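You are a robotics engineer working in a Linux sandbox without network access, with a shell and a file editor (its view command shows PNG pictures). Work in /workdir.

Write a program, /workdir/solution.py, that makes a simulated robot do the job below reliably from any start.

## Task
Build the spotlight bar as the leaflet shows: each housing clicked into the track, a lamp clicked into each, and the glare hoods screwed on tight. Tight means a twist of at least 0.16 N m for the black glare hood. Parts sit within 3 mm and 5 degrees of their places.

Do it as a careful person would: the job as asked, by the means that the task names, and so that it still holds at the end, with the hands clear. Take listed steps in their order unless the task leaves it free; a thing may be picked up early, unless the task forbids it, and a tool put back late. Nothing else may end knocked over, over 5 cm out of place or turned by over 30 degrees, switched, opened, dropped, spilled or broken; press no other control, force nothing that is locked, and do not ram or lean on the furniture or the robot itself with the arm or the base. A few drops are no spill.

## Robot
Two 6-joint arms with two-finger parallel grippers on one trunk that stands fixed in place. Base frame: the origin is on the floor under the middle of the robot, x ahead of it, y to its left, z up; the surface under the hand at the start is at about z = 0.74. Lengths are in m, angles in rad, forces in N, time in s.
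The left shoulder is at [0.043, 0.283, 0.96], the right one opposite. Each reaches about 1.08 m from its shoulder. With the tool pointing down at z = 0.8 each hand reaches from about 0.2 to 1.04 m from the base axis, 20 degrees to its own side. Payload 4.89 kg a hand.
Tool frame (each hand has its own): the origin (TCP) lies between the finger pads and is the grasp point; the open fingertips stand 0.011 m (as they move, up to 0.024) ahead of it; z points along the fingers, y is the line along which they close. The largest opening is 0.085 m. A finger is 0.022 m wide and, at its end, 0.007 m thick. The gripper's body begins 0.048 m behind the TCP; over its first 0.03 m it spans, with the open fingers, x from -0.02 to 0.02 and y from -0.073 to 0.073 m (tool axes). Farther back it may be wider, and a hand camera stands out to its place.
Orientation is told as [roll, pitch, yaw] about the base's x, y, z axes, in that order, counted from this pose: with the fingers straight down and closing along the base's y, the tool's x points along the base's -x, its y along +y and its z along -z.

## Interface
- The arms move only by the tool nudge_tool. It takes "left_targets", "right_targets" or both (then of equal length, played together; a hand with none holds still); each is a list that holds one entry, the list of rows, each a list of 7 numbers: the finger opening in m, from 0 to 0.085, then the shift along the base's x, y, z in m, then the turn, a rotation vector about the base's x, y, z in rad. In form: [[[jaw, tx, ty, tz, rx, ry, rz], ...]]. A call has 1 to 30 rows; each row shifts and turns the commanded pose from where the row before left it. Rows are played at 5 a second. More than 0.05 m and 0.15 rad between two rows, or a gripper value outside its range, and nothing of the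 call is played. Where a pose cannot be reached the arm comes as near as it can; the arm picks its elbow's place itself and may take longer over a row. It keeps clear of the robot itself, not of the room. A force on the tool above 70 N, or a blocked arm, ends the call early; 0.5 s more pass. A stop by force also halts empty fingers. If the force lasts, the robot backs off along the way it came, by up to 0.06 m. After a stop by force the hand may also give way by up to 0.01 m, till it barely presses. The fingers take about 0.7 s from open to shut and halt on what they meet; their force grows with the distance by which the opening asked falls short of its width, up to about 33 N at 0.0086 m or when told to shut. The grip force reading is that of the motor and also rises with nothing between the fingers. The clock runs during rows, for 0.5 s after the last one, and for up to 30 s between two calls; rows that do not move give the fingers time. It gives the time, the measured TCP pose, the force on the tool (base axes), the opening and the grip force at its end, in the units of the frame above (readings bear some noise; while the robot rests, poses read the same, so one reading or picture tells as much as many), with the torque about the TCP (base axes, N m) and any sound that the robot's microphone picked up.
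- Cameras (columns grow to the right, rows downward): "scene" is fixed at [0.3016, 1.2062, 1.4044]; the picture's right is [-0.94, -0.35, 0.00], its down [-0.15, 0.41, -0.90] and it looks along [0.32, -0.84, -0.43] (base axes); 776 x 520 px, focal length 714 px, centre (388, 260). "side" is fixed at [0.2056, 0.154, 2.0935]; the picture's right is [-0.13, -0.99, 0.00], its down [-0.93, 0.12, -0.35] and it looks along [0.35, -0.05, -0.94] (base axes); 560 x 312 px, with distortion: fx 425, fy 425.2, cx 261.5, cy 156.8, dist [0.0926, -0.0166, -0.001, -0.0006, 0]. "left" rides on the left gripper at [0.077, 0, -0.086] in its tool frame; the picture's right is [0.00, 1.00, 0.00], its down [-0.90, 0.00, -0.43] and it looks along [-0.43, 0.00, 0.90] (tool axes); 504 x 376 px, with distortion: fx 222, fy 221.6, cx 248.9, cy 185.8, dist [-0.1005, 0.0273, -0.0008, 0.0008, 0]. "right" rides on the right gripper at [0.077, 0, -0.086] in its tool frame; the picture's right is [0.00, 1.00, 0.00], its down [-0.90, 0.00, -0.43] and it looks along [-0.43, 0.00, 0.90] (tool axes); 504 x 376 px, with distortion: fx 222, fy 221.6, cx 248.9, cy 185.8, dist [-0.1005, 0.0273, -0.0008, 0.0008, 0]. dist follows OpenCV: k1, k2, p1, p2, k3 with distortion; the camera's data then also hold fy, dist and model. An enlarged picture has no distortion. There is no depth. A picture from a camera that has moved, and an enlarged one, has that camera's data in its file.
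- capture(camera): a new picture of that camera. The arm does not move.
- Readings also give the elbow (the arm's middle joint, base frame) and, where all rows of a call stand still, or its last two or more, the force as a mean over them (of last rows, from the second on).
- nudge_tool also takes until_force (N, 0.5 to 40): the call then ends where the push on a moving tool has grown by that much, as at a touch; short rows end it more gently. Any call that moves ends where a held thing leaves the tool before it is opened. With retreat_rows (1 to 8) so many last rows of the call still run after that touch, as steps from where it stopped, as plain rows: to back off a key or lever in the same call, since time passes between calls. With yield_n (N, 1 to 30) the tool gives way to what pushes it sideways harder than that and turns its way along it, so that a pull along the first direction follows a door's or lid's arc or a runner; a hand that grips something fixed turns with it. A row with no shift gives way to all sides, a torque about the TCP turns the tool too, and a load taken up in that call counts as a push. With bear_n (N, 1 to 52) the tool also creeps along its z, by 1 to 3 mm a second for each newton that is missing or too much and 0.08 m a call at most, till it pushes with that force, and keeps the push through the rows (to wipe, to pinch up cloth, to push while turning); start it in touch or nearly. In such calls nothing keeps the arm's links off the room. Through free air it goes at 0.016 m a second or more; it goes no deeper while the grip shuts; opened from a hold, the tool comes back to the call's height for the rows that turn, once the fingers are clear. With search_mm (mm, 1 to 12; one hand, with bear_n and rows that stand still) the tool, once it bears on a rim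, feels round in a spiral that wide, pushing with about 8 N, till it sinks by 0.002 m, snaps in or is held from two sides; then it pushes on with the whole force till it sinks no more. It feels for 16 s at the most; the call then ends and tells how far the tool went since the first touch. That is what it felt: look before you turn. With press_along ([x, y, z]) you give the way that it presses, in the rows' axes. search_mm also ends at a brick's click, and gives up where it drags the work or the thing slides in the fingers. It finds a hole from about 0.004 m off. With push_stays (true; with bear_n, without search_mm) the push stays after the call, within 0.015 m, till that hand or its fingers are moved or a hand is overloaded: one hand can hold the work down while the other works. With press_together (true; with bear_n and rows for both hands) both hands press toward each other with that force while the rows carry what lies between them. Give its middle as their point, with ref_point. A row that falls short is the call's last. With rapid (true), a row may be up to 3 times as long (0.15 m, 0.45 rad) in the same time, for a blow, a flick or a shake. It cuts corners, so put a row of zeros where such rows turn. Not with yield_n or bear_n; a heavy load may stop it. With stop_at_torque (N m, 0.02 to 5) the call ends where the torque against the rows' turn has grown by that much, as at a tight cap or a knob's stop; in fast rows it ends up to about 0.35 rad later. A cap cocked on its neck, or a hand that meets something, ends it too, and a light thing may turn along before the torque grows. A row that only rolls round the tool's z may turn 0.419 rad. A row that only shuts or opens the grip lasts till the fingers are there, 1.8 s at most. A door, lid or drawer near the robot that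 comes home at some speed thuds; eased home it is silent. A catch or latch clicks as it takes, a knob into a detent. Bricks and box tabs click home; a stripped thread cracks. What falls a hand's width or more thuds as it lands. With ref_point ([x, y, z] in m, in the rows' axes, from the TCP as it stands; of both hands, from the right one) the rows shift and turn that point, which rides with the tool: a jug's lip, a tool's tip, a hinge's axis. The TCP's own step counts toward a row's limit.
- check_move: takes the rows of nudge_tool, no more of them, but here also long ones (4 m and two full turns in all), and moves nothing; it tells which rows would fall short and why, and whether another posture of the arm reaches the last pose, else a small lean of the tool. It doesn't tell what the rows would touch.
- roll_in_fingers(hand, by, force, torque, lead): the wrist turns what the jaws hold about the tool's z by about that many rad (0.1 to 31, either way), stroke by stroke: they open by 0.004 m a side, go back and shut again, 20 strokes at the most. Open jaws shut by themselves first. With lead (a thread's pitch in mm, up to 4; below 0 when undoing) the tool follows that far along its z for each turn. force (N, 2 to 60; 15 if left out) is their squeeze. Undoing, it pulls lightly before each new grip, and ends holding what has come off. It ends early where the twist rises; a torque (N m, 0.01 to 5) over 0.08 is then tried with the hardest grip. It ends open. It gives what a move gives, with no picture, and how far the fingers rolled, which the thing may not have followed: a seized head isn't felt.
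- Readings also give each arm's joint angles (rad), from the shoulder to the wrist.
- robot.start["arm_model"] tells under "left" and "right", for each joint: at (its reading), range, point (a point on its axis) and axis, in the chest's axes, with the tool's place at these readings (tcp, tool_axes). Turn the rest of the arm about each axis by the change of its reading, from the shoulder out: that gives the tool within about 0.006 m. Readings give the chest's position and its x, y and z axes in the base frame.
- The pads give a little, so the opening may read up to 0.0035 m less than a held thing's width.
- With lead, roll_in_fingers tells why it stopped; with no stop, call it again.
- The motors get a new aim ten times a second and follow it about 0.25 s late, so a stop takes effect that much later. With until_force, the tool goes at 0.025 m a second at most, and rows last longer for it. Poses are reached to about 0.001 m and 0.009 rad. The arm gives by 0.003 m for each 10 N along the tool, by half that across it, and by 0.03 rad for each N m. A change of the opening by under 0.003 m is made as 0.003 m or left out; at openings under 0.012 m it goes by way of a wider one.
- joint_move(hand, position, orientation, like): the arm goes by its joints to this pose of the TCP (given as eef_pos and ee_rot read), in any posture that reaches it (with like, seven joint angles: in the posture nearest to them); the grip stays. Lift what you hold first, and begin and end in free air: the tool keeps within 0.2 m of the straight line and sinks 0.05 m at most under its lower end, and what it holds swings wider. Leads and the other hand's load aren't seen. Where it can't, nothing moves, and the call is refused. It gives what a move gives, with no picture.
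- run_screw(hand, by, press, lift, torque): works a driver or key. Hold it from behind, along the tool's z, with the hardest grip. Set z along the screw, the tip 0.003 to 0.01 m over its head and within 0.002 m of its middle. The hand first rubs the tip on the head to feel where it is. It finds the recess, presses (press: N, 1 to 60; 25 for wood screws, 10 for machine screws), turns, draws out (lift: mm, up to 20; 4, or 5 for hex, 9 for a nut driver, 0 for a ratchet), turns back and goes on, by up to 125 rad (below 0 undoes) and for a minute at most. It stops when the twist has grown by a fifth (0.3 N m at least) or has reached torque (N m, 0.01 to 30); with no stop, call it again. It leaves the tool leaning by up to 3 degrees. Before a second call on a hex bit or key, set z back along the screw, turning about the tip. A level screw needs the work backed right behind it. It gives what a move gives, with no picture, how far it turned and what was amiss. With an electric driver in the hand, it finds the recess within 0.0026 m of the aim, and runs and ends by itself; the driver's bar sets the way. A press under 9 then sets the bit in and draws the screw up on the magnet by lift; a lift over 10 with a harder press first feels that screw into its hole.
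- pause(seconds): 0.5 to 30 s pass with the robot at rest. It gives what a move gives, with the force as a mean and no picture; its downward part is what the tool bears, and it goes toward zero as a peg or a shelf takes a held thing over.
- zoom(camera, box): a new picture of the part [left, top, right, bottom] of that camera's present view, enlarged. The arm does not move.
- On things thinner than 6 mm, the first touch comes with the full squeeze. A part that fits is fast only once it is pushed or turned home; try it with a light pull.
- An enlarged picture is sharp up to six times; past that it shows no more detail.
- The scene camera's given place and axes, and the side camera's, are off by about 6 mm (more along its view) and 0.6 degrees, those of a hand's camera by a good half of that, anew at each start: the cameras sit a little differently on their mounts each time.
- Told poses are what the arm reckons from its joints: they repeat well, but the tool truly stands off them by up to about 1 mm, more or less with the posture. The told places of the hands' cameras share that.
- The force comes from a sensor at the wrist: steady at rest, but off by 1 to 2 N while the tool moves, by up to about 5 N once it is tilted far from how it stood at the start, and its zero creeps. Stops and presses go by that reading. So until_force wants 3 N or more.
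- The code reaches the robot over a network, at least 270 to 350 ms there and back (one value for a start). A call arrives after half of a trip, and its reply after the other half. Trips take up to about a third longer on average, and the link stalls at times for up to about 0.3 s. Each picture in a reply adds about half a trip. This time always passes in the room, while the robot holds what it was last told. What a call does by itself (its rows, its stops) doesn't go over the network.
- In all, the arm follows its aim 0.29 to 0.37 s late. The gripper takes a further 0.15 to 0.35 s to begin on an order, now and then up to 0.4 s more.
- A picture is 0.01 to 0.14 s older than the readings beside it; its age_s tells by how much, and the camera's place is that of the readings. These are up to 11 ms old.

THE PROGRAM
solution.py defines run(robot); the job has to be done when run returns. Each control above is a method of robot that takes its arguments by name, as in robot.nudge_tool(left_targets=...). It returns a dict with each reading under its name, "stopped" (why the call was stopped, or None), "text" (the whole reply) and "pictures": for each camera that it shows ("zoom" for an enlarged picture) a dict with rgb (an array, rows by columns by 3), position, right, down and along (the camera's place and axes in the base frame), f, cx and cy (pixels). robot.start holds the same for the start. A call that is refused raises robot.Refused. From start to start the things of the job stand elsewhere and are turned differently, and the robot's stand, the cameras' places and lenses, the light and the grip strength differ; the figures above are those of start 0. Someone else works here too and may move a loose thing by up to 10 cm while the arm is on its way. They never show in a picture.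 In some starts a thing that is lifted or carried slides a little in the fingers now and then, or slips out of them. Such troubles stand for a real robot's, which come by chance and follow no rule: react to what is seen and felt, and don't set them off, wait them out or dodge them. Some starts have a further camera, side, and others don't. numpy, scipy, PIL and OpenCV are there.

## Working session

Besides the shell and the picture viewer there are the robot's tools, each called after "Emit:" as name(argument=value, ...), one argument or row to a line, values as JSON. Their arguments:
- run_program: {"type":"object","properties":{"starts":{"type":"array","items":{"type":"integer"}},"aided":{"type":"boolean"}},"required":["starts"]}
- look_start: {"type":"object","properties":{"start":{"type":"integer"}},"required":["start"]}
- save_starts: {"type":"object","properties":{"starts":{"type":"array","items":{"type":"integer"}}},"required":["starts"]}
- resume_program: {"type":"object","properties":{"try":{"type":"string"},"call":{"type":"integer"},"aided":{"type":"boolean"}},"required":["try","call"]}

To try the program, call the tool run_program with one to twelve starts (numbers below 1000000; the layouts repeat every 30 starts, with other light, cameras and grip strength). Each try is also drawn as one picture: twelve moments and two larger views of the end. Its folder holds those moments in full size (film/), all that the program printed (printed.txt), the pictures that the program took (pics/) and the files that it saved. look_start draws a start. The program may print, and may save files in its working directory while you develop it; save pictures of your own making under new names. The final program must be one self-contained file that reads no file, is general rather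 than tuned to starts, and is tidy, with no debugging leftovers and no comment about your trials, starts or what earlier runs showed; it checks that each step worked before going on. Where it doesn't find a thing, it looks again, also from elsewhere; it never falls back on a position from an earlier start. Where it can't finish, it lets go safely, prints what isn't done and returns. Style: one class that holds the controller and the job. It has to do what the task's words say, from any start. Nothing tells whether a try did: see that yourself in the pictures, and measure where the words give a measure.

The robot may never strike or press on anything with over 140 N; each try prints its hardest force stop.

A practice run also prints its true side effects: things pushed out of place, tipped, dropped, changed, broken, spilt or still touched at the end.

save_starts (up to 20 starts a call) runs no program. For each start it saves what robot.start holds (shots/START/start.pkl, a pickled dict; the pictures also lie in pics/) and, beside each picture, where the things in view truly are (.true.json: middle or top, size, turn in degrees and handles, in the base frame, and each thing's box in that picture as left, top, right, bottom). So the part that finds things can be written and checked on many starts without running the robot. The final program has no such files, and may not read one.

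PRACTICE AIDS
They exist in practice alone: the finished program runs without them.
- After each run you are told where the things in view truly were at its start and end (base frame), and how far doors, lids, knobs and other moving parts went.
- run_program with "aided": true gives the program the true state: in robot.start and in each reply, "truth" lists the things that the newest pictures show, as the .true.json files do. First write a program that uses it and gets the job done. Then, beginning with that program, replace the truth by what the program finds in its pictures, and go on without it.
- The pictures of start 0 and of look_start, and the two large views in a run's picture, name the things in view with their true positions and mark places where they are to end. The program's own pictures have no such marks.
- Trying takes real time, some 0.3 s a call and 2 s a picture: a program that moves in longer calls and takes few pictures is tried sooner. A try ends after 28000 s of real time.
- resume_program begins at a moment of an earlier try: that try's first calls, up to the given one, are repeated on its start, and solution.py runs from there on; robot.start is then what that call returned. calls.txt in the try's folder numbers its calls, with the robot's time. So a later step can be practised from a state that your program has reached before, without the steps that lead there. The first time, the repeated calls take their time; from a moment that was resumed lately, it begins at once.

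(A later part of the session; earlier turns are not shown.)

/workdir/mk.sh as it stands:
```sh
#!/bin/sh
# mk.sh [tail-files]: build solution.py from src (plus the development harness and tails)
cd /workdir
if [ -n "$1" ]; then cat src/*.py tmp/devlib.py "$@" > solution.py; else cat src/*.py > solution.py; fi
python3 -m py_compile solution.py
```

```bash
cd /workdir && cat src/g_job.py
```

```text
    # ------------------------------------------------------------------ handling a part

    def go(self, hand, goal):
        if not self.travel(hand, goal):
            raise Trouble("the arm didn't get there")

    def settle(self, hand, goal, tip=np.zeros(3)):
        """Brings the tool to a pose, with care for where this point of it comes to stand."""
        if not self.slide(hand, goal, until_force=8):
            raise Trouble("the hand met something")
        for _ in range(2):
            off = carry(goal, tip) - carry(self.tool(hand), tip)
            if np.linalg.norm(off[:2]) > 0.0007:
                self.slide(hand, shifted(self.tool(hand), 0.8 * off))

    def lower(self, hand, by, force):
        """Goes straight down until it touches; tells whether it did."""
        self.slide(hand, shifted(self.tool(hand), -Z * by), 0.004, until_force=force)
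        return bool(self.now["stopped"])

    def shut_on(self, hand, thing):
        self.set_jaw(hand, 2 * thing.shape.radius - 0.011)
        if not self.is_holding(hand, thing):
            raise Trouble(f"the fingers didn't get the {thing.kind}")

    def check_neighbours(self, view):
        """Makes sure that the loose things in plain view are still where they were."""
        for thing in [thing for kind in STEPS for thing in self.loose(kind)]:
            if np.linalg.norm(centre(thing) - view.tool[:3, 3]) < 0.22:
                match = self.match(thing, view, 0.001, self.things)
                if match and len(match.good) > 40 and self.best_views(thing, [view]) and self.confirm(thing, [view]) < 0.5:
                    raise Trouble(f"a {thing.kind} isn't where it was")

    def ribs(self, hood, view):
        """How plainly a view shows the ribs that run round a hood's threaded end."""
        to_camera = inverse(self.camera(view)) @ hood.pose
        eye = inverse(to_camera)[:3, 3]
        angles = np.arctan2(eye[1], eye[0]) + np.linspace(-0.9, 0.9, 180)
        ring = hood.shape.radius * np.c_[np.cos(angles), np.sin(angles), 0 * angles]
        grid = self.pixels(view, carry(to_camera, ring + np.linspace(0.009, 0.019, 21)[:, None, None] * Z))
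        shades = cv2.remap(np.log(view.image.mean(2) + 5), *np.float32(grid).transpose(2, 0, 1), cv2.INTER_LINEAR).mean(0)
        shades = np.clip(shades - ndimage.median_filter(shades, 35), -0.05, 0.05)
        return abs(np.mean(shades * np.hanning(180) * np.exp(1j * RIBS * angles)))

    def find_threaded_end(self, hand, hood):
        """Finds out by its ribs which way a hood points; tells whether that is as it was thought."""
        view, options = self.look(hand, centre(hood), 0.05), []
        up = hood.pose[2, :3]
        turns = [up * np.pi / 2 * quarters for quarters in range(4)] if abs(up[2]) < 0.3 else [0 * X, np.pi * X]
        for probe in [Thing("hood", tipped(hood, vector)) for vector in turns]:
            share = self.fit([probe], [view], self.resting_slack(probe, 0.006), (8, 5, 3, 2, 1), self.things + [hood])
            options.append((-share - 200 * self.ribs(probe, view) - 0.3 * (not options), probe.pose))
        start, hood.pose = hood.pose, self.cheapest(options)[1]
        return start[:3, 2] @ hood.pose[:3, 2] > 0.7

    def pick(self, thing, hand, lean, pose, opening):
        """Takes a thing up; tells whether it did, which it doesn't if the thing points another way."""
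        self.attempt, self.jaw[hand], self.sounds = (hand, pose), opening, ""
        self.make_way(hand)
        for _ in range(3):
            self.go(hand, shifted(pose, Z * HOVER))
            view, planned = self.look(hand), pose
            if thing.kind == "hood" and thing.troubles < 2 and not self.find_threaded_end(hand, thing):
                thing.troubles += 1
                return False
            if self.confirm(thing, [view]) < LIKELY:
                self.forget(thing)
                raise Trouble(f"the {thing.kind} isn't where it was")
            pose = min(self.grips(thing, lean), key=lambda option: angle_between(option, planned), default=None)
            if pose is None or np.linalg.norm(pose[:3, 3] - planned[:3, 3]) < 0.006:
                break
        self.check_neighbours(view)
        grip = pose is not None and self.best_grip(hand, thing, [pose])
        if not grip:
            raise Trouble(f"there is no room to take the {thing.kind}")
        self.jaw[hand] = grip[2]
        self.settle(hand, shifted(pose, Z * 0.05))
        if self.lower(hand, self.tool(hand)[2, 3] - pose[2, 3], 5):
            raise Trouble(f"the fingers met something on their way to the {thing.kind}")
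        self.shut_on(hand, thing)
        thing.in_hand = inverse(self.tool(hand)) @ thing.pose
        thing.in_hand[1, 3] -= carry(thing.in_hand, Z * thing.shape.grip)[1]
        self.things.remove(thing)
        self.held[hand] = thing
        thing.troubles = 0
        if not self.rise(hand, HOVER):
            raise Trouble(f"the {thing.kind} didn't come up")
        return True

    def measure_load(self, hand, view, hiding=()):
        """Finds how the part sits in the fingers now; it is taken to have slid only if the picture says so."""
        thing, axes = self.held[hand], view.tool[:3, :3]
        expected, axis = view.tool @ thing.in_hand, axes @ thing.in_hand[:3, 2]
        probe = Thing(thing.kind, expected)
        probe.in_hand, probe.shape = thing.in_hand, HELD_SHAPES[thing.kind]
        pivot, best = carry(expected, Z * thing.shape.grip), (0.0, expected)
        guesses = [(0.001, 0.006, 0, 0, 0.06)] + [(0.004, 0.05, sag, swing, 0.03 * (swing == 0)) for swing in
                                                  (0, -0.25, 0.25, -0.55, 0.55) for sag in (0.002, 0.01, 0.019)]
        for slip, tilt, sag, swing, bonus in guesses:
            spin, slack = turn(axes[:, 1] * swing), np.zeros((6, 6))
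            probe.pose = frame(pivot - spin @ pivot + sag * axes[:, 2], spin) @ expected
            slack[:3, :3] = axes * [slip, 0.0008, slip]
            slack[3:, 3:] = np.transpose([tilt * axes[:, 1], 0.12 * spin @ axis, 0.008 * np.cross(spin @ axis, axes[:, 1])])
            share = self.fit([probe], [view], slack, (10, 7, 4, 2.5, 1.5, 1, 0.7)[2 * (sag == 0):], hiding)
            best = max(best, (share + bonus, probe.pose), key=lambda entry: entry[0])
            if best[0] > 0.97:
                break
        if best[0] < FOUND:
            raise Trouble(f"the {thing.kind} isn't in the fingers as it was")
        thing.pose, thing.in_hand = best[1], inverse(view.tool) @ best[1]

    def look_at_load(self, hand, also=()):
        """An enlarged picture of the held part's telling edges, and of these places."""
        thing = self.held[hand]
        places = carry(self.tool(hand) @ thing.in_hand, HELD_SHAPES[thing.kind].edges[:, :3])
        return self.look(hand, np.vstack([places, *also]), 0.012)

    def let_go(self, hand):
        """Opens the fingers and takes the hand up and away."""
        thing = self.held[hand]
        thing.pose, thing.in_hand, thing.troubles, self.held[hand] = self.tool(hand) @ thing.in_hand, None, 0, None
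        self.set_jaw(hand, 2 * thing.shape.radius + 0.014)
        self.things.append(thing)
        self.rise(hand, HOVER)

    def set_down(self, hand, seats):
        """Sets the held part down at a free spot, if it can be where it is easy to take up again."""
        thing = self.held[hand]
        found = self.best_set_down(hand, thing, thing.in_hand, seats) or self.best_set_down(hand, thing, thing.in_hand, ())
        if not found:
            raise Trouble(f"there is no place to set the {thing.kind} down")
        self.go(hand, shifted(found[1], Z * HOVER))
        self.settle(hand, shifted(found[1], Z * 0.03))
        self.lower(hand, 0.036, 4)
        self.let_go(hand)

    # ------------------------------------------------------------------ building a part in

    def sight_bar(self, view, sideways):
        start = self.track.pose
        reaches = (10, 6, 4, 2.5, 1.5, 1, 0.7) if sideways > 0.003 else (2.5, 1.5, 1, 0.7)
        if self.fit(self.built(), [view], (sideways, 0.0003, 0.001, 4 * sideways), reaches, self.things) < 0.55:
            self.put(self.track, start)
            raise Trouble("the track isn't where it was")

    def aim(self, hand, seat):
        """The tool's pose, nearest to its present one, that holds the part in its seat."""
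        thing, tool = self.held[hand], self.tool(hand)
        home = self.home(thing.kind, seat)
        across = (inverse(home) @ tool @ thing.in_hand)[:3, 0]
        spin = np.arctan2(across[1], across[0])
        return spun(home, np.pi * np.round(spin / np.pi) if thing.kind == "housing" else spin) @ inverse(thing.in_hand)

    def height_left(self, hand, seat):
        """How far the held part stands above its home."""
        thing = self.held[hand]
        return (inverse(self.home(thing.kind, seat)) @ self.tool(hand) @ thing.in_hand)[2, 3]

    def is_in(self, hand, seat):
        return self.height_left(hand, seat) < self.held[hand].shape.catch + 0.0027 or self.has_clicked()

    def enter(self, hand, seat):
        """Lines the held part up with its seat and lowers it in, as far as it goes without force."""
        thing = self.held[hand]
        shape = thing.shape
        mouth = carry(self.home(thing.kind, seat), [(x, 0, shape.entry) for x in (-shape.radius - 0.012, shape.radius + 0.012)])
        for offset in ((0, 0), (0, 0), (0, 1), (0, -1), (1, 0), (-1, 0)):
            self.go(hand, shifted(self.aim(hand, seat), Z * (shape.entry + HOVER)))
            self.measure_load(hand, self.look_at_load(hand))
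            self.sight_bar(self.look(hand), 0.006)
            self.sight_bar(self.look(hand, mouth, 0.025), 0.001)
            goal = self.aim(hand, seat)
            if self.stance(hand, goal, self.width(hand), self.seats[seat], shape.entry) is None:
                return False
            aside = self.track.pose[:3, :2] @ offset * 0.0015
            self.settle(hand, shifted(goal, Z * (shape.entry + 0.004) + aside), thing.in_hand[:3, 3])
            self.lower(hand, shape.entry + 0.006, 6)
            if not self.is_in(hand, seat) and self.height_left(hand, seat) < shape.entry - 0.001:
                self.lower(hand, self.height_left(hand, seat) + 0.004, 14)
            if self.is_in(hand, seat):
                return True
            self.rise(hand, shape.entry + 0.02 - self.height_left(hand, seat), 0.008)
        raise Trouble(f"the {thing.kind} doesn't go into its seat")

    def press_home(self, hand):
        """Presses down until a click is heard; tells whether it was."""
        for force in (28, 40):
            if not self.has_clicked():
                self.rest(hand, 7, bear_n=force, press_along=[0, 0, -1])
        return self.has_clicked()

    def build_in(self, hand, seats):
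        """Puts the held part into one of these seats; a housing or a lamp is clicked in."""
        thing = self.held[hand]
        placing = thing.troubles < 2 and self.best_placing(hand, thing, thing.in_hand, seats)
        if not placing:
            return self.set_down(hand, seats)
        _, pose, seat = placing
        self.attempt = hand, pose
        self.make_way(hand)
        self.go(hand, shifted(pose, Z * (thing.shape.entry + HOVER)))
        if not self.enter(hand, seat):
            return self.set_down(hand, seats)
        clicked = thing.kind != "hood" and self.press_home(hand)
        self.let_go(hand)
        self.seats[seat].append(thing)
        thing.pose = shifted(self.home(thing.kind, seat), Z * thing.shape.catch)
        if clicked:
            self.note_fast(seat)

    def note_fast(self, seat):
        thing = self.seats[seat][-1]
        thing.pose = self.home(thing.kind, seat)
        self.fast.add(thing)
        self.sounds = ""

    def come_over(self, hand, pose, opening):
        """Brings the empty hand over a pose at the bar and sights the bar; returns the pose as it now asks it."""
        local = inverse(self.track.pose) @ pose
        self.attempt, self.jaw[hand] = (hand, pose), opening
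        self.make_way(hand)
        self.go(hand, shifted(pose, Z * HOVER))
        self.sight_bar(self.look(hand), 0.006)
        return self.track.pose @ local

    def push_in(self, seat):
        """Pushes a part that lies in its seat home by its rim. If it lies flush and doesn't click
        under the hardest push, it has clicked already."""
        thing, opening = self.seats[seat][-1], 0.028
        rim = thing.pose @ frame(Z * thing.shape.length)
        poses = [(10 * lean, spun(rim, spin) @ frame(rotation=turn(Y * lean) @ turn(Z * np.pi) @ DOWN)
                  @ frame(-Z * fingertip(opening))) for lean in (0, 0.2) for spin in np.arange(12) * np.pi / 6]
        plan = self.cheapest((extra + cost, hand, pose) for hand in HANDS for extra, pose in poses
                             if (cost := self.stance(hand, pose, opening, self.seats[seat])) is not None)
        if not plan:
            raise Trouble(f"no hand can push the {thing.kind} in")
        hand, self.sounds = plan[1], ""
        pose = self.come_over(hand, plan[2], opening)
        self.settle(hand, shifted(pose, Z * 0.02))
        touched = self.lower(hand, 0.026, 5)
        flush = self.tool(hand)[2, 3] < pose[2, 3] + 0.001
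        is_home = touched and (self.press_home(hand) or flush)
        self.rise(hand, HOVER)
        if not is_home:
            self.seats[seat].pop()
            raise Trouble(f"the {thing.kind} doesn't click in")
        self.note_fast(seat)

    # ------------------------------------------------------------------ screwing a hood on

    def swing(self, hand, seat):
        """The widest arc through which the hand can turn a hood clockwise, and the tool's pose at its start."""
        options, step = [], 2 * np.pi / 21
        for _, lean in LEANS[0]:
            poses = [spun(self.home("hood", seat), -step * i) @ self.grip(PARTS["hood"], lean) for i in range(21)]
            costs = 2 * [self.stance(hand, pose, HOOD_OPEN, self.seats[seat]) for pose in poses]
            for first, pose in enumerate(poses):
                run = list(itertools.takewhile(lambda cost: cost is not None, costs[first:first + 16]))
                if len(run) > 4:
                    options.append((8 * lean - step * len(run) + 0.5 * max(run), step * (len(run) - 1), hand, pose))
            if options and self.cheapest(options)[0] < -2:
                break
        return self.cheapest(options) or (None,)

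    def twist(self, hand, axis):
        """The torque on the tool about an upright axis."""
        return self.now[hand + "_torque"][2] + np.cross(self.tool(hand)[:3, 3] - axis, self.force(hand))[2]

    def roll(self, hand, axis, angle, sink=0.0, **options):
        """Turns the tool clockwise about an upright axis while it sinks; tells whether it ran without a stop."""
        count, start = int(np.ceil(abs(angle) / 0.145)), self.tool(hand)
        poses = [frame(axis - Z * sink * share, turn(-Z * angle * share)) @ frame(-axis) @ start
                 for share in np.arange(count + 1) / count]
        return self.play(hand, self.steps(poses + poses[-1:] * min(3, 30 - count)), **options)

    def draw_tight(self, hand, axis, zero):
        """Turns on in small steps until the twist is high enough; tells whether it got so."""
        twists = [0.0]
        for count in range(10):
            self.roll(hand, axis, 0.05, 0.0003)
            twists.append(self.twist(hand, axis) - zero)
            if twists[-1] > TIGHT and twists[-2] > 0.8 * TIGHT or count > 0 and twists[-1] < 0.06:
                break
        return min(twists[-2:]) > 0.8 * TIGHT

    def tighten(self, seat):
        """Screws the hood that lies on a seat's thread down, stroke by stroke, until it is tight."""
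        hood = self.seats[seat][-1]
        plan = self.cheapest(self.swing(hand, seat) for hand in HANDS)
        if not plan:
            raise Trouble("no hand can turn the hood")
        _, arc, hand, start = plan
        start = shifted(self.come_over(hand, start, HOOD_OPEN), Z * 0.002)
        axis, stroke = hood.pose[:3, 3], arc - 0.5
        self.settle(hand, shifted(start, Z * 0.04))
        if self.lower(hand, self.tool(hand)[2, 3] - start[2, 3], 5):
            raise Trouble("the fingers met something on their way to the hood")
        while hood not in self.fast and hood.turned < 2 * THREAD:
            self.settle(hand, start)
            zero = self.twist(hand, axis)
            self.shut_on(hand, hood)
            self.rise(hand, -0.001)
            tight = not self.roll(hand, axis, stroke, stroke * LEAD, stop_at_torque=0.08) and self.draw_tight(hand, axis, zero)
            rolled = wrap(turn_vector(start[:3, :3] @ self.tool(hand)[:3, :3].T)[2] - arc / 2) + arc / 2
            if tight and hood.turned + rolled < 0.5 * THREAD:
                self.roll(hand, axis, -min(rolled, 4.3), -rolled * LEAD)
                raise Trouble("the hood jams before it is down")
            hood.turned += max(rolled, 0.5)
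            self.set_jaw(hand, HOOD_OPEN)
            if tight:
                self.note_fast(seat)
            else:
                self.roll(hand, axis, -min(rolled, 4.3))
        self.rise(hand, HOVER)
        if hood not in self.fast:
            self.seats[seat].pop().turned = 0.0
            raise Trouble("the hood doesn't get tight")

    # ------------------------------------------------------------------ the job

    def next_move(self, kind, seats):
        """Builds one more part of a kind in, or brings one into a better place for that."""
        things = self.loose(kind)
        plans = [(*plan, thing) for thing in things if (plan := self.direct(thing, seats))]
        direct = bool(plans)
        plans = plans or itertools.islice(((*plan, thing) for thing in things if (plan := self.relay(thing, seats))), 1)
        plan = self.cheapest(plans)
        if not plan:
            raise Trouble(f"no {kind} can be taken")
        _, hand, lean, pose, opening, thing = plan
        if self.pick(thing, hand, lean, pose, opening):
            (self.build_in if direct else self.set_down)(hand, seats)

    def next_step(self):
        """Does the next thing that the leaflet asks for; tells whether there was one."""
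        for level, kind in enumerate(STEPS):
            for seat, parts in enumerate(self.seats):
                if len(parts) == level + 1 and parts[-1] not in self.fast:
                    (self.tighten if kind == "hood" else self.push_in)(seat)
                    return True
            if seats := [seat for seat, parts in enumerate(self.seats) if len(parts) == level]:
                if hand := next((hand for hand in HANDS if self.held[hand]), None):
                    self.build_in(hand, seats)
                else:
                    self.next_move(kind, seats)
                return True
        return False

    def get_clear(self):
        """Takes the hands up from whatever they are at; only a part that is well held comes along."""
        for hand in HANDS:
            if not self.held[hand] and self.now[hand + "_finger_force"] > 5:
                self.set_jaw(hand, min(WIDE, self.width(hand) + 0.014))
            if self.tool(hand)[2, 3] < self.table + 0.19:
                self.rise(hand, HOVER)

    def get_bearings(self):
        """Finds everything; the first time, the cameras are calibrated on the track too."""
        views = self.look_round()
        if not self.bar_known:
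            raise Trouble("the track isn't to be seen")
        if todo := [hand for hand in HANDS[::-1] if hand not in self.calibrated]:
            self.calibrated.update(hand for hand in todo if self.calibrate(hand))
            self.take_stock(views)

    def note_trouble(self, trouble):
        print(f"Looking again, since {trouble}.")
        self.failed += [self.attempt] if self.attempt else []
        self.attempt = None
        for load in filter(None, self.held.values()):
            load.troubles += 1

    def leave(self):
        """Puts down what the hands still hold, takes them clear and prints what isn't done."""
        for hand in HANDS:
            with contextlib.suppress(Trouble, self.robot.Refused):
                if self.held[hand]:
                    self.set_down(hand, ())
            with contextlib.suppress(Trouble, self.robot.Refused):
                if self.held[hand]:
                    self.lower(hand, self.tool(hand)[2, 3] - self.table - 0.02, 5)
                    self.let_go(hand)
                self.get_clear()
                self.travel(hand, PARKED[hand])
        for kind in STEPS:
            if count := 3 - sum(thing.kind == kind for thing in self.fast):
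                print(f"Not done: {count} of the 3 {kind}s not {'screwed on' if kind == 'hood' else 'clicked in'}.")

    def work(self):
        setbacks = []
        while setbacks.count(len(self.fast)) < PATIENCE:
            try:
                self.get_clear()
                self.get_bearings()
                for _ in range(30):
                    if not self.next_step():
                        return self.leave()
                raise Trouble("the work doesn't get on")
            except (Trouble, self.robot.Refused) as trouble:
                self.note_trouble(trouble)
                setbacks.append(len(self.fast))
        self.leave()


def run(robot):
    SpotlightBar(robot).work()
```

```bash
cd /workdir && for f in tmp/devlib.py tmp/dev1.py tmp/sab.py tmp/off.py tmp/fl.py tmp/o7.py tmp/o13.py tmp/o14.py tmp/mock.py tmp/sub.py; do echo "=== $f"; cat $f; done
```

```text
=== tmp/devlib.py


# ====================================================================== development harness
import pickle, time, os, copy
np.set_printoptions(precision=4, suppress=True, linewidth=200)
KINDS = {'white lighting track': 'track', 'white spot housing': 'housing', 'reflector lamp': 'lamp',
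         'black glare hood': 'hood', 'leaflet': 'leaflet', 'wooden lamp block': 'block'}


def truth_things(truth):
    out = []
    for t in truth:
        k = KINDS[t['name']]; c = np.array(t['centre']); R = turn(Z * np.radians(t['yaw']))
        if k == 'housing' and t['tilt'] > 45:
            R = R @ turn(X * np.pi / 2); p = frame(c - R @ PARTS[k].middle, R); p[2, 3] = 0.7625
        elif k == 'leaflet':
            R = R @ turn(Z * np.pi / 2); p = frame(c - R @ X * 0.0965, R); p[2, 3] = 0.74
        elif k == 'block':
            p = frame([c[0], c[1], 0.74], R @ turn(Z * np.pi / 2))
        else:
            p = frame([c[0], c[1], t['foot_top_z'][0]], R)
        out.append(Thing(k, p))
    return out


class Tap:
    def __init__(s, robot, n=0):
        s._r = robot; s.start = robot.start; s.Refused = robot.Refused; s.n = n; s.log = open('tap.txt', 'a')

    def __getattr__(s, name):
        f = getattr(s._r, name)

        def g(**k):
            o = f(**k); s.n += 1
            h = k.get('hand') or k.get('camera') or ('left' if 'left_targets' in k else 'right')
            if h not in HANDS: h = 'left'
            rows = k.get(h + '_targets')
            arg = {a: b for a, b in k.items() if not a.endswith('targets')}
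            if rows: arg['rows'] = (len(rows[0]), np.round(rows[0][-1][0], 4).item(), np.round(np.sum(rows[0], 0)[1:], 4).tolist())
            extra = [l for l in o['text'].split('\n') if not l.startswith(('left_', 'right_', 'clock', 'chest')) and 'joints allow' not in l]
            if name in ('capture', 'zoom'):
                s.log.write(f"{s.n} {name} {h}\n")
            else:
                s.log.write(f"{s.n} t={o.get('clock')} {name} {h} {arg} -> p{o.get(h+'_eef_pos')} r{o.get(h+'_ee_rot')} F{o.get(h+'_contact_force')} T{o.get(h+'_torque')} w{o.get(h+'_width')} g{o.get(h+'_finger_force')} stop={o.get('stopped')} {extra}\n")
            s.log.flush()
            return o
        return g


def draw(S, view, things, hiding=()):
    im = np.ascontiguousarray(view.image.clip(0, 255).astype(np.uint8))
    for th in things:
        m = SpotlightBar.match(S, th, view, 0.0007, [t for t in list(things) + list(hiding) if t is not th])
        if m:
            for p, g in zip(m.places, m.good):
                cv2.circle(im, (int(p[0] * 16), int(p[1] * 16)), 14, (0, 255, 0) if g else (255, 0, 0), -1, cv2.LINE_AA, 4)
    return im


def picfile(d, n):
    import glob
    calls = [int(l.split()[0]) for l in open(d + '/tap.txt') if l.split()[1] in ('capture', 'zoom')]
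    files = sorted((f for f in glob.glob(d + '/pics/*.png') if '/000_' not in f), key=lambda f: int(os.path.basename(f).split('_')[0]))
    return files[len(files) - len(calls) + calls.index(n)]


class DevMixin:
    def snap(s, view, things, name):
        cv2.imwrite(f'v_{s.robot.n:03d}_{name}.png', draw(s, view, things)[..., ::-1])

    def checkpoint(s, name):
        d = {k: v for k, v in s.__dict__.items() if k not in ('robot',)}
        d['now'] = {k: v for k, v in s.now.items() if k != 'pictures'}
        names = s.__dict__.get('names', {})
        class P(pickle.Pickler):
            def persistent_id(_, o):
                if isinstance(o, Thing): return ('T', id(o), o.kind, o.pose.tolist(), None if o.in_hand is None else o.in_hand.tolist(), {k: v for k, v in vars(o).items() if k not in ('kind', 'pose', 'in_hand', 'shape')})
                if isinstance(o, np.ndarray) and o.ndim == 3 and o.shape[2] == 3 and o.size > 1e5: return ('I', names.get(id(o)), o.shape)
        P(open(f'ck_{name}.pkl', 'wb')).dump((s.robot.n, d))

    @classmethod
    def restore(cls, robot, path):
        made = {}
        class U(pickle.Unpickler):
            def persistent_load(_, p):
                if p[0] == "I":
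                    f = p[1] and robot is None and picfile(os.path.dirname(path), p[1])
                    return cv2.imread(f)[..., ::-1].copy() if f else np.zeros(p[2], np.uint8)
                if p[1] not in made:
                    made[p[1]] = t = Thing(p[2], np.array(p[3])); t.in_hand = None if p[4] is None else np.array(p[4]); vars(t).update(*p[5:6])
                return made[p[1]]
        n, d = U(open(path, 'rb')).load()
        s = cls.__new__(cls); s.__dict__.update(d); s.names = {}
        if robot is not None:
            s.robot = Tap(robot, n); s.now.update({k: v for k, v in robot.start.items() if k != 'pictures'})
        else:
            s.robot = SimpleNamespace(n=n)
        return s
=== tmp/dev1.py


class Dev(DevMixin, SpotlightBar):
    SNAP = False

    def say(s, *a):
        print(f'[{s.robot.n}]', *a)

    def confirm(s, thing, views):
        r = super().confirm(thing, views)
        if len(views) == 1: s.say('confirm', thing.kind, round(r, 2), centre(thing))
        return r

    def take_stock(s, views):
        s.views = views; s.checkpoint(f's{s.robot.n}'); s.views = None
        r = super().take_stock(views)
        s.say('stock', r, 'table', round(s.table, 4), ' '.join(f'{t.kind[:4]}{np.round(centre(t), 3).tolist()}' for t in s.things))
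        pickle.dump([(t.kind, t.pose) for t in s.things], open(f'things_{s.robot.n}.pkl', 'wb'))
        return r

    def add_fallen(s, thing):
        super().add_fallen(thing); s.say('fallen', thing.kind, centre(thing), 'tilt', round(np.degrees(np.arccos(np.clip(thing.pose[2, 2], -1, 1)))), thing in s.built(), thing in s.fast)

    def ribs(s, hood, view):
        r = super().ribs(hood, view); s.say('ribs', round(200 * r, 2), round(s.share, 2)); return r

    def calibrate(s, hand):
        r = super().calibrate(hand); s.say('calibrate', hand, r, s.table); return r

    def look(s, hand, *a):
        v = super().look(hand, *a); s.last_view = v
        s.__dict__.setdefault('names', {})[id(v.image)] = s.robot.n
        s.checkpoint(f'v{s.robot.n}'); return v

    def sight_bar(s, view, sideways):
        p = s.track.pose
        try: super().sight_bar(view, sideways)
        finally:
            d = inverse(p) @ s.track.pose
            s.say('bar', np.round(d[:3, 3] * 1000, 1), round(turn_vector(d[:3, :3])[2], 4), 'share', round(s.share, 2))
            if s.SNAP: s.snap(view, s.built(), 'bar')

    def fit(s, *a, **k):
        s.share = super().fit(*a, **k); s.shares = getattr(s, 'shares', [])[-8:] + [round(float(s.share), 2)]; return s.share

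    def sits(s, thing, views):
        r = super().sits(thing, views); s.say('sits', thing.kind, r, round(s.share, 2)); return r

    def measure_load(s, hand, view, hiding=()):
        th = s.held[hand]; p = th.in_hand; s.shares = []
        try: super().measure_load(hand, view, hiding)
        finally:
            d = inverse(p) @ th.in_hand
            s.say('load', th.kind, np.round(d[:3, 3] * 1000, 1), np.round(turn_vector(d[:3, :3]), 3), s.shares)
            if s.SNAP:
                pr = Thing(th.kind, view.tool @ th.in_hand); pr.in_hand, pr.shape = th.in_hand, HELD_SHAPES[th.kind]
                s.snap(view, [pr], 'load')

    def pick(s, thing, hand, lean, pose, opening):
        s.say('PICK', thing.kind, hand, round(lean, 2), pose[:3, 3], round(opening, 3)); return super().pick(thing, hand, lean, pose, opening)

    def set_down(s, hand, seats):
        s.say('SET DOWN'); return super().set_down(hand, seats)

    def height_left(s, hand, seat):
        h = super().height_left(hand, seat)
        if getattr(s, 'said', None) != s.robot.n: s.say('left', round(h * 1000, 1), s.force(hand)); s.said = s.robot.n
        return h

    def press_home(s, hand):
        n = s.robot.n; r = super().press_home(hand); s.say('press', r, s.robot.n - n, s.force(hand)); return r

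    def push_in(s, seat):
        s.say('PUSH IN', seat); return super().push_in(seat)

    def tighten(s, seat):
        s.say('TIGHTEN', seat); s.total = 0; return super().tighten(seat)

    def roll(s, hand, axis, angle, sink=0.0, **k):
        a = s.tool(hand); r = super().roll(hand, axis, angle, sink, **k)
        if angle > 0:
            s.total += wrap(turn_vector(a[:3, :3] @ s.tool(hand)[:3, :3].T)[2] - angle / 2) + angle / 2
            s.say('roll', round(angle, 2), 'total', round(s.total, 2), 'twist', round(s.twist(hand, axis), 3), s.force(hand))
        return r

    def next_step(s):
        s.checkpoint(s.robot.n)
        return super().next_step()

    def get_clear(s):
        return super().get_clear()

    def note_trouble(s, t):
        s.say('RECOVER'); super().note_trouble(t); s.checkpoint(f'{s.robot.n}_r')


def run(robot):
    import io, contextlib
    buf = io.StringIO(); t0 = time.time()
    S = Dev(Tap(robot))
    try:
        with contextlib.redirect_stdout(buf): S.work()
    finally:
        open('log.txt', 'w').write(buf.getvalue())
        L = buf.getvalue().splitlines()
        print('fast', len(S.fast), 'calls', S.robot.n, 'real', round(time.time() - t0), '|', ' | '.join(l.replace('Looking again, since ', '') for l in L if not l.startswith('[') or 'PUSH' in l or 'DOWN' in l))
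=== tmp/sab.py


class Sab(Dev):
    """drops parts on purpose"""
    def pick(s, thing, *a):
        s.fuse = None
        r = super().pick(thing, *a)
        if r and s.quota[thing.kind] > 0 and s.rng.random() < 0.75:
            s.fuse = s.rng.choice([0, 0, 0, 1, 1, 2, 3])
        return r

    def play(s, hand, steps, **o):
        th = s.held[hand]
        if th and getattr(s, 'fuse', None) is not None:
            s.fuse -= 1
            if s.fuse < 0:
                s.fuse = None; s.quota[th.kind] -= 1
                if 'bear_n' not in o: super().play(hand, steps[:s.rng.integers(len(steps) // 3, len(steps)) + 1], **o)
                print('DROP', th.kind, s.robot.n, (s.tool(hand) @ th.in_hand)[:3, 3].round(3))
                j = s.jaw[hand]; z = [0.0] * 6
                s.note(s.robot.nudge_tool(**{hand + '_targets': [[[2 * th.shape.radius + 0.004] + z] * 4]}))
                s.note(s.robot.nudge_tool(**{hand + '_targets': [[[2 * th.shape.radius + 0.004, 0, 0, 0.02, 0, 0, 0]] * 2]}))
                s.jaw[hand] = 2 * th.shape.radius + 0.012
                return super().play(hand, np.zeros((1, 6)))
        return super().play(hand, steps, **o)


def run(robot):
    import io, contextlib
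    buf = io.StringIO(); t0 = time.time()
    S = Sab(Tap(robot)); S.rng = np.random.default_rng(int(robot.start['pictures']['left']['rgb'].sum())); S.quota = dict(QUOTA)
    try:
        with contextlib.redirect_stdout(buf): S.work()
    finally:
        open('log.txt', 'w').write(buf.getvalue())
        L = buf.getvalue().splitlines()
        print('fast', len(S.fast), 'calls', S.robot.n, 'real', round(time.time() - t0), '|', ' | '.join(l.replace('Looking again, since ', '').replace(' has slipped out of the fingers', '!') for l in L if not l.startswith('[') or 'PUSH' in l or 'DOWN' in l or 'fallen' in l))


QUOTA = {'housing': 2, 'lamp': 3, 'hood': 3}
=== tmp/off.py
exec(open('/workdir/tmp/load.py').read()); exec(open('/workdir/tmp/devlib.py').read())
import sys, re, json, glob
class Off(DevMixin,SpotlightBar): pass
def rundir(r):
    return r if os.path.isdir(str(r)) else sorted(glob.glob(f'/workdir/runs/*_start{r}'))[-1]
def ck(r,name): return Off.restore(None,f'{rundir(r)}/ck_{name}.pkl')
def oldview(S,r,n):
    """view n rebuilt from the tap log"""
    d=rundir(r); L=open(d+'/tap.txt').read().splitlines(); hand=L[n-1].split()[2]
    l=[l for l in L[:n] if f'nudge_tool {hand}' in l][-1]
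    S.now[hand+'_eef_pos'],S.now[hand+'_ee_rot']=[eval(x) for x in re.search(r'-> p(\[.*?\]) r(\[.*?\])',l).groups()]
    S.now[hand+'_width']=float(re.search(r' w([\d.]+)',l).group(1))
    f=picfile(d,n); p=json.load(open(f[:-3]+'json')); p['rgb']=cv2.imread(f)[...,::-1].copy()
    return S.view(hand,p)
def drawm(S,view,things,hiding=None,scale=1):
    im=cv2.resize(view.image,None,fx=scale,fy=scale,interpolation=cv2.INTER_CUBIC)
    for th in things:
        m=S.match(th,view,0.0007,list(things)+list(S.things if hiding is None else hiding))
        if m:
            for p,g in zip((m.places+0.5)*scale-0.5,m.good):
                cv2.circle(im,(int(p[0]*16),int(p[1]*16)),18,(0,255,0) if g else (255,0,0),-1,cv2.LINE_AA,4)
    return im
def crop(S,view,th,im,scale,half=150):
    c=((S.pixels(view,carry(inverse(S.camera(view)),centre(th)))+0.5)*scale).astype(int)
    return cv2.getRectSubPix(im,(2*half,2*half),(float(c[0]),float(c[1])))
def show(ims,cols,path='/workdir/tmp/m.png'):
    h=max(i.shape[0] for i in ims); w=max(i.shape[1] for i in ims); rows=-(-len(ims)//cols)
    out=np.zeros((rows*h,cols*w,3),np.uint8)
    for k,i in enumerate(ims): out[k//cols*h:k//cols*h+i.shape[0],k%cols*w:k%cols*w+i.shape[1]]=i
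    cv2.imwrite(path,out[...,::-1])
def probe(S,view,th):
    pr=Thing(th.kind,view.tool@th.in_hand); pr.in_hand,pr.shape=th.in_hand,HELD_SHAPES[th.kind]; return pr
=== tmp/fl.py
exec(open('/workdir/tmp/off.py').read())
def end_truth(S):
    T={}
    for L in S.truths:
        for t in L:
            if t['name'] in KINDS: T[(t['name'],tuple(np.round(t['centre'],2)))]=t
    return list(T.values())
def tilt(p): return round(float(np.degrees(np.arccos(np.clip(p[2,2],-1,1)))))
def cmp(T,th):
    L=[t for t in T if KINDS[t['name']]==th.kind]
    if not L: return f'{np.round(centre(th),3)} tilt {tilt(th.pose)}'
    t=min(L,key=lambda t:np.linalg.norm(np.array(t['centre'])-centre(th)))
    return f"d={np.round((centre(th)-t['centre'])*1000).astype(int).tolist()} tilt {tilt(th.pose)}/{t['tilt']}"
=== tmp/o7.py
exec(open("/workdir/tmp/fl.py").read())
class V(Off):
    def fit(s,*a,**k): s.sh=getattr(s,'sh',{}); r=super().fit(*a,**k); s.sh[a[0][0]]=r; return r
for r in map(int,sys.argv[1:]):
    S=ck(r,'end'); S.__class__=V; T=end_truth(S); print('==',r); t0=time.time(); old=set(S.things); S.last_seen={}; S.random=np.random.default_rng(0)
    views=S.views[:8]
    for kind,plan,pose in S.drops:
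        S.last_seen[kind]=carry(pose,PARTS[kind].middle)[:2]; t0=time.time(); before=set(S.things); S.sh={}
        S.seek_fallen(views,kind,SPOTS[:9]); new=[t for t in S.things if t not in before]
        rest=sorted((round(v,2) for t,v in S.sh.items() if all(np.linalg.norm(centre(t)-centre(o))>0.022 for o in S.known(kind))),reverse=True)[:2]
        print(' ',kind,plan,f'{time.time()-t0:.0f}s',len(S.sh),[(cmp(T,t),round(float(S.sh[t]),2),t in S.built()) for t in new],'rest',*rest)
    print('  missing',[S.missing(k) for k in STEPS],[(KINDS[t['name']],t['tilt'],round(t['centre'][2]-.74,3)) for t in T if KINDS[t['name']] in STEPS and all(np.linalg.norm(centre(o)-t['centre'])>0.01 for o in S.things)])
    S.views=None; S.checkpoint(f'fall{r}'); os.rename(f'ck_fall{r}.pkl',f'tmp/ck_fall{r}.pkl')
=== tmp/o13.py
exec(open("/workdir/tmp/fl.py").read())
for r,n in ((151,'s112'),(160,'s173'),(160,'s203')):
    S=ck(r,n); V=S.views; seat=1 if r==151 else int(np.argmin([np.linalg.norm(S.home('housing',i)[:2,3]-[0.879,0.022]) for i in range(3)]))
    th=Thing('housing',shifted(S.home('housing',seat),Z*0.0013)); near=S.best_views(Thing('housing',frame((*th.pose[:2,3],S.table))),V,5); su=[S.surprise(v) for v in near]
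    print(r,n,len(near),'gain at truth',S.gains(skin(th.shape),centre(th)[None],th.pose[None,:3,:3],su,1))
    print([round(S.fit([Thing('housing',th.pose)],[v],(0.004,0.005,0.05,0.05),(4,2,1),S.things),2) for v in near],S.fit([Thing('housing',th.pose)],S.best_views(th,V,4),(0.004,0.005,0.15,0.15),(8,5,3,2,1.5,1),S.things))
    for k in range(3):
      G=S.guesses('housing',S.last_seen['housing'],su); print([(np.round((centre(Thing('housing',g))-centre(th))*1000).astype(int).tolist(),tilt(g)) for g in G[:5]])
for r,n in ((160,'s173'),(160,'s203'),(173,'s125'),(173,'s153')):
    S=ck(r,n); V=S.views; rest,h=PARTS['leaflet'].rests[0]
    P=S.proposals(S.tone_map(V,h),'leaflet',rest)[:8]; out=[]
    for p in P:
        th=Thing('leaflet',p); out.append((p[:2,3].round(2).tolist(),len(S.best_views(th,V)),round(float(S.confirm(th,V)),2),S.is_taken(th)))
    print(r,n,out)
=== tmp/o14.py
exec(open("/workdir/tmp/fl.py").read())
S=ck(184,sorted(int(f.split('_')[-2]) for f in glob.glob(rundir(184)+'/ck_*_r.pkl'))[-1].__str__()+'_r')
th=S.loose('lamp')[0]; print(th.pose, [(t.kind,centre(t).round(3)) for t in S.things], S.known('leaflet')[0].pose)
for lean in (0,0.35,0.6):
  for h in HANDS:
    print(lean,h,[None if (c:=S.stance(h,p,0.0438,[th])) is None else round(c,1) for p in S.grips(th,lean)])
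  print([[ (t.kind[:4],round(g*1000)) for t in S.things if t is not th and (g:=(distance(t,(b:=S.balls('right',p,S.joints('right'),0.0438)[:-16])[:,:3])-b[:,3]).min())<0.003] for p in S.grips(th,lean)])
S=ck(173,'251_r'); h='right'; th=S.held[h]; c,pose,seat=S.best_placing(h,th,th.in_hand,[0,2]); print(c,seat,pose)
goal=shifted(pose,Z*(th.shape.entry+HOVER)); print(S.joints(h),S.solve(h,goal),S.room(h,S.tool(h),S.joints(h)),S.room(h,goal,S.solve(h,goal)))
o=S.room; so=S.solve
def room(*a):
    r=o(*a)
    if r<0.023: print('  room',round(r,3),a[1][:3,3])
    return r
def solve(hh,g,near=None,spare=0.1):
    r=so(hh,g,near,spare)
    if r is None: print('  ik',g[:3,3],near)
    return r
S.room=room; S.solve=solve; S.follow=lambda *a:True; print(S.travel(h,goal))
=== tmp/mock.py
exec(open('/workdir/tmp/t5.py').read().split("if __name__")[0])
class Mock(SpotlightBar):
    """kinematics only"""
    def setpose(s,h,pose):
        q=s.solve(h,pose,s.joints(h),spare=0.0)
        if q is None: s.log.append('IKFAIL'); return False
        a=np.zeros(7); a[TURNING]=q; s.now[h+'_joint angles']=a; s.now[h+'_eef_pos']=pose[:3,3].copy(); s.now[h+'_ee_rot']=Rotation.from_matrix(pose[:3,:3]@DOWN).as_euler('xyz'); return True
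    def play(s,h,steps,**k):
        s.calls+=1; s.now['stopped']=None
        assert len(steps)<=30
        for st in steps:
            s.rows+=1; p=s.tool(h); assert np.linalg.norm(st[:3])<=0.05 and np.linalg.norm(st[3:])<=(0.419 if abs(st[3])+abs(st[4])==0 else 0.15),st
            if not s.setpose(h,frame(p[:3,3]+st[:3],turn(st[3:])@p[:3,:3])): break
        s.now[h+'_width']=s.jaw[h]+0.011*(s.held[h] is not None or s.jaw[h] in (0.037,))
        return True
    def look(s,h,*a): s.pics+=1; return SimpleNamespace(tool=s.tool(h))
    def confirm(s,*a): return 1.0
    def fit(s,*a,**k): return 1.0
    def check_neighbours(s,v): pass
    def is_holding(s,*a): return True
    def measure_load(s,*a): pass
    def click_home(s,*a): return True
    def lower(s,h,by,f):
        if s.held[h]: by-=0.003
        s.slide(h,shifted(s.tool(h),-Z*by)); return False
    def pick(s,th,h,lean,pose,op):
        s.log.append(f'{th.kind[:3]}:{h[0]}{lean:.1f}{"n" if op<2*th.shape.radius+0.01 else ""}'); return super().pick(th,h,lean,pose,op)
    def set_down(s,*a): s.log.append('DOWN'); return super().set_down(*a)
    def press_home(s,*a): return True
    def find_threaded_end(s,*a): return True
    def roll(s,*a,**k):
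        super().roll(*a,**k)
        for t in s.known('hood'): t.turned=10*(t in s.built())
        return not k
    def draw_tight(s,*a): return True
    def tighten(s,seat):
        p=s.cheapest(s.swing(h,seat) for h in HANDS); s.log.append('[%s%.1f/%.1f]'%(p[2][0],p[1],np.arccos(-p[3][2,2])) if p else '[none]'); super().tighten(seat)
    def travel(s,h,g):
        ok=super().travel(h,g)
        if not ok: s.log.append('NOWAY')
        return ok
LEAF=pickle.load(open('/workdir/tmp/leaf.pkl','rb')) if os.path.exists('/workdir/tmp/leaf.pkl') else {}
def setup(s):
    S=Mock(SimpleNamespace(start=pickle.load(open(f'/workdir/shots/{s}/start.pkl','rb')))); S.calls=S.pics=S.rows=0; S.log=[]
    T=truth_of(s); S.track=next(t for t in T if t.kind=='track'); S.things=T
    if not S.known('leaflet') and s in LEAF: S.things.append(Thing('leaflet',LEAF[s]))
    return S
if __name__=='__main__':
  for s in map(int,sys.argv[1:]):
    S=setup(s); t0=time.time(); n=[len(S.known(k)) for k in ('leaflet','housing','lamp','hood','block')]
    try:
        S.survey()
        for h in HANDS[::-1]:
            p=S.pics; S.calibrate(h); S.log.append(f'cal{S.pics-p}')
        while S.next_step(): assert len(S.log)<60
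        for h in HANDS: S.make_way(h)
        res='ok'
    except Trouble as e: res='TROUBLE '+str(e)
    print(s,n,res,f'{time.time()-t0:.0f}s',S.calls,S.pics,S.rows,' '.join(S.log),flush=True)
=== tmp/sub.py
def sub(p,*pairs):
    s=open(p).read()
    for a,b in pairs:
        assert s.count(a)==1,(p,a,s.count(a)); s=s.replace(a,b)
    open(p,'w').write(s)
```

```bash
cd /workdir && ./mk.sh && for d in runs/018_* runs/019_* runs/021_*; do echo "== $d"; grep -n "Looking again\|DROP\|Not done" $d/log.txt | cut -c1-110 | head -12; grep -c PICK $d/log.txt; done; ls runs/021_start173 | grep -v "^ck_\|^things" ; cat runs/021_start173/printed.txt | head -30
```

```text
== runs/018_start62
69:Looking again, since the hood isn't where it was.
10
== runs/019_start100
62:Looking again, since the lamp has slipped out of the fingers.
66:Looking again, since no lamp can be taken.
70:Looking again, since no lamp can be taken.
74:Looking again, since no lamp can be taken.
78:Looking again, since no lamp can be taken.
82:Looking again, since no lamp can be taken.
86:Looking again, since no lamp can be taken.
90:Looking again, since no lamp can be taken.
94:Looking again, since no lamp can be taken.
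98:Looking again, since no lamp can be taken.
102:Looking again, since no lamp can be taken.
106:Looking again, since no lamp can be taken.
6
== runs/019_start104
20:Looking again, since the housing has slipped out of the fingers.
51:Looking again, since the lamp isn't where it was.
65:Looking again, since the lamp isn't where it was.
71:Looking again, since the lamp isn't where it was.
13
== runs/019_start107
29:Looking again, since the housing isn't where it was.
11
== runs/019_start110
11
== runs/019_start114
10
== runs/019_start116
18:Looking again, since the housing isn't where it was.
62:Looking again, since the lamp isn't where it was.
12
== runs/019_start91
25:Looking again, since the housing isn't where it was.
32:Looking again, since the housing has slipped out of the fingers.
11
== runs/019_start94
18:Looking again, since the housing has slipped out of the fingers.
10
== runs/021_start151
11:DROP housing 50 [0.709 0.045 0.77 ]
13:Looking again, since the housing has slipped out of the fingers.
27:DROP housing 91 [ 0.719 -0.079  0.749]
29:Looking again, since the housing has slipped out of the fingers.
34:Looking again, since the housing isn't where it was.
39:Looking again, since the housing isn't where it was.
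44:Looking again, since the housing isn't where it was.
49:Looking again, since the housing isn't where it was.
54:Looking again, since the housing isn't where it was.
55:Not done: 2 of the 3 housings not clicked in.
56:Not done: 3 of the 3 lamps not clicked in.
57:Not done: 3 of the 3 hoods not screwed on.
7
== runs/021_start160
10:Looking again, since the housing has slipped out of the fingers.
28:DROP housing 152 [0.877 0.022 0.771]
30:Looking again, since the housing has slipped out of the fingers.
36:Looking again, since the housing isn't where it was.
42:Looking again, since the housing isn't where it was.
56:Looking again, since the housing isn't where it was.
62:Looking again, since the housing isn't where it was.
68:Looking again, since the housing isn't where it was.
74:Looking again, since the housing isn't where it was.
80:Looking again, since the housing isn't where it was.
86:Looking again, since the housing isn't where it was.
87:Not done: 1 of the 3 housings not clicked in.
12
== runs/021_start173
10:Looking again, since the housing has slipped out of the fingers.
16:DROP housing 133 [0.771 0.075 0.862]
18:Looking again, since the housing has slipped out of the fingers.
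31:Looking again, since the housing has slipped out of the fingers.
39:Looking again, since the arm didn't get there.
44:Looking again, since no housing can be taken.
57:Looking again, since no housing can be taken.
61:Looking again, since no housing can be taken.
65:Looking again, since no housing can be taken.
69:Looking again, since no housing can be taken.
73:Looking again, since no housing can be taken.
77:Looking again, since no housing can be taken.
5
== runs/021_start184
12:DROP housing 51 [ 0.682 -0.224  0.771]
14:Looking again, since the housing has slipped out of the fingers.
25:DROP housing 116 [ 0.679 -0.098  0.889]
27:Looking again, since the housing has slipped out of the fingers.
67:DROP lamp 227 [ 0.695 -0.128  0.922]
69:Looking again, since the lamp has slipped out of the fingers.
77:DROP lamp 285 [ 0.752 -0.267  0.931]
79:Looking again, since the lamp has slipped out of the fingers.
83:Looking again, since no lamp can be taken.
87:Looking again, since no lamp can be taken.
91:Looking again, since no lamp can be taken.
95:Looking again, since no lamp can be taken.
7
calls.txt
film
film.png
log.txt
pics
printed.txt
solution.py
tap.txt
fast 2 calls 611 real 3368 | the housing!. | DROP housing 133 [0.771 0.075 0.862] | the housing!. | [153] fallen housing [0.7701 0.0755 0.8009] tilt 0 True False | [183] PUSH IN 1 | [197] SET DOWN | the housing!. | [215] fallen housing [0.8353 0.1039 0.7617] tilt 90 False False | the arm didn't get there. | [300] SET DOWN | no housing can be taken. | no housing can be taken. | no housing can be taken. | no housing can be taken. | no housing can be taken. | no housing can be taken. | no housing can be taken. | Not done: 1 of the 3 housings not clicked in. | Not done: 3 of the 3 lamps not clicked in. | Not done: 3 of the 3 hoods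 not screwed on.
```

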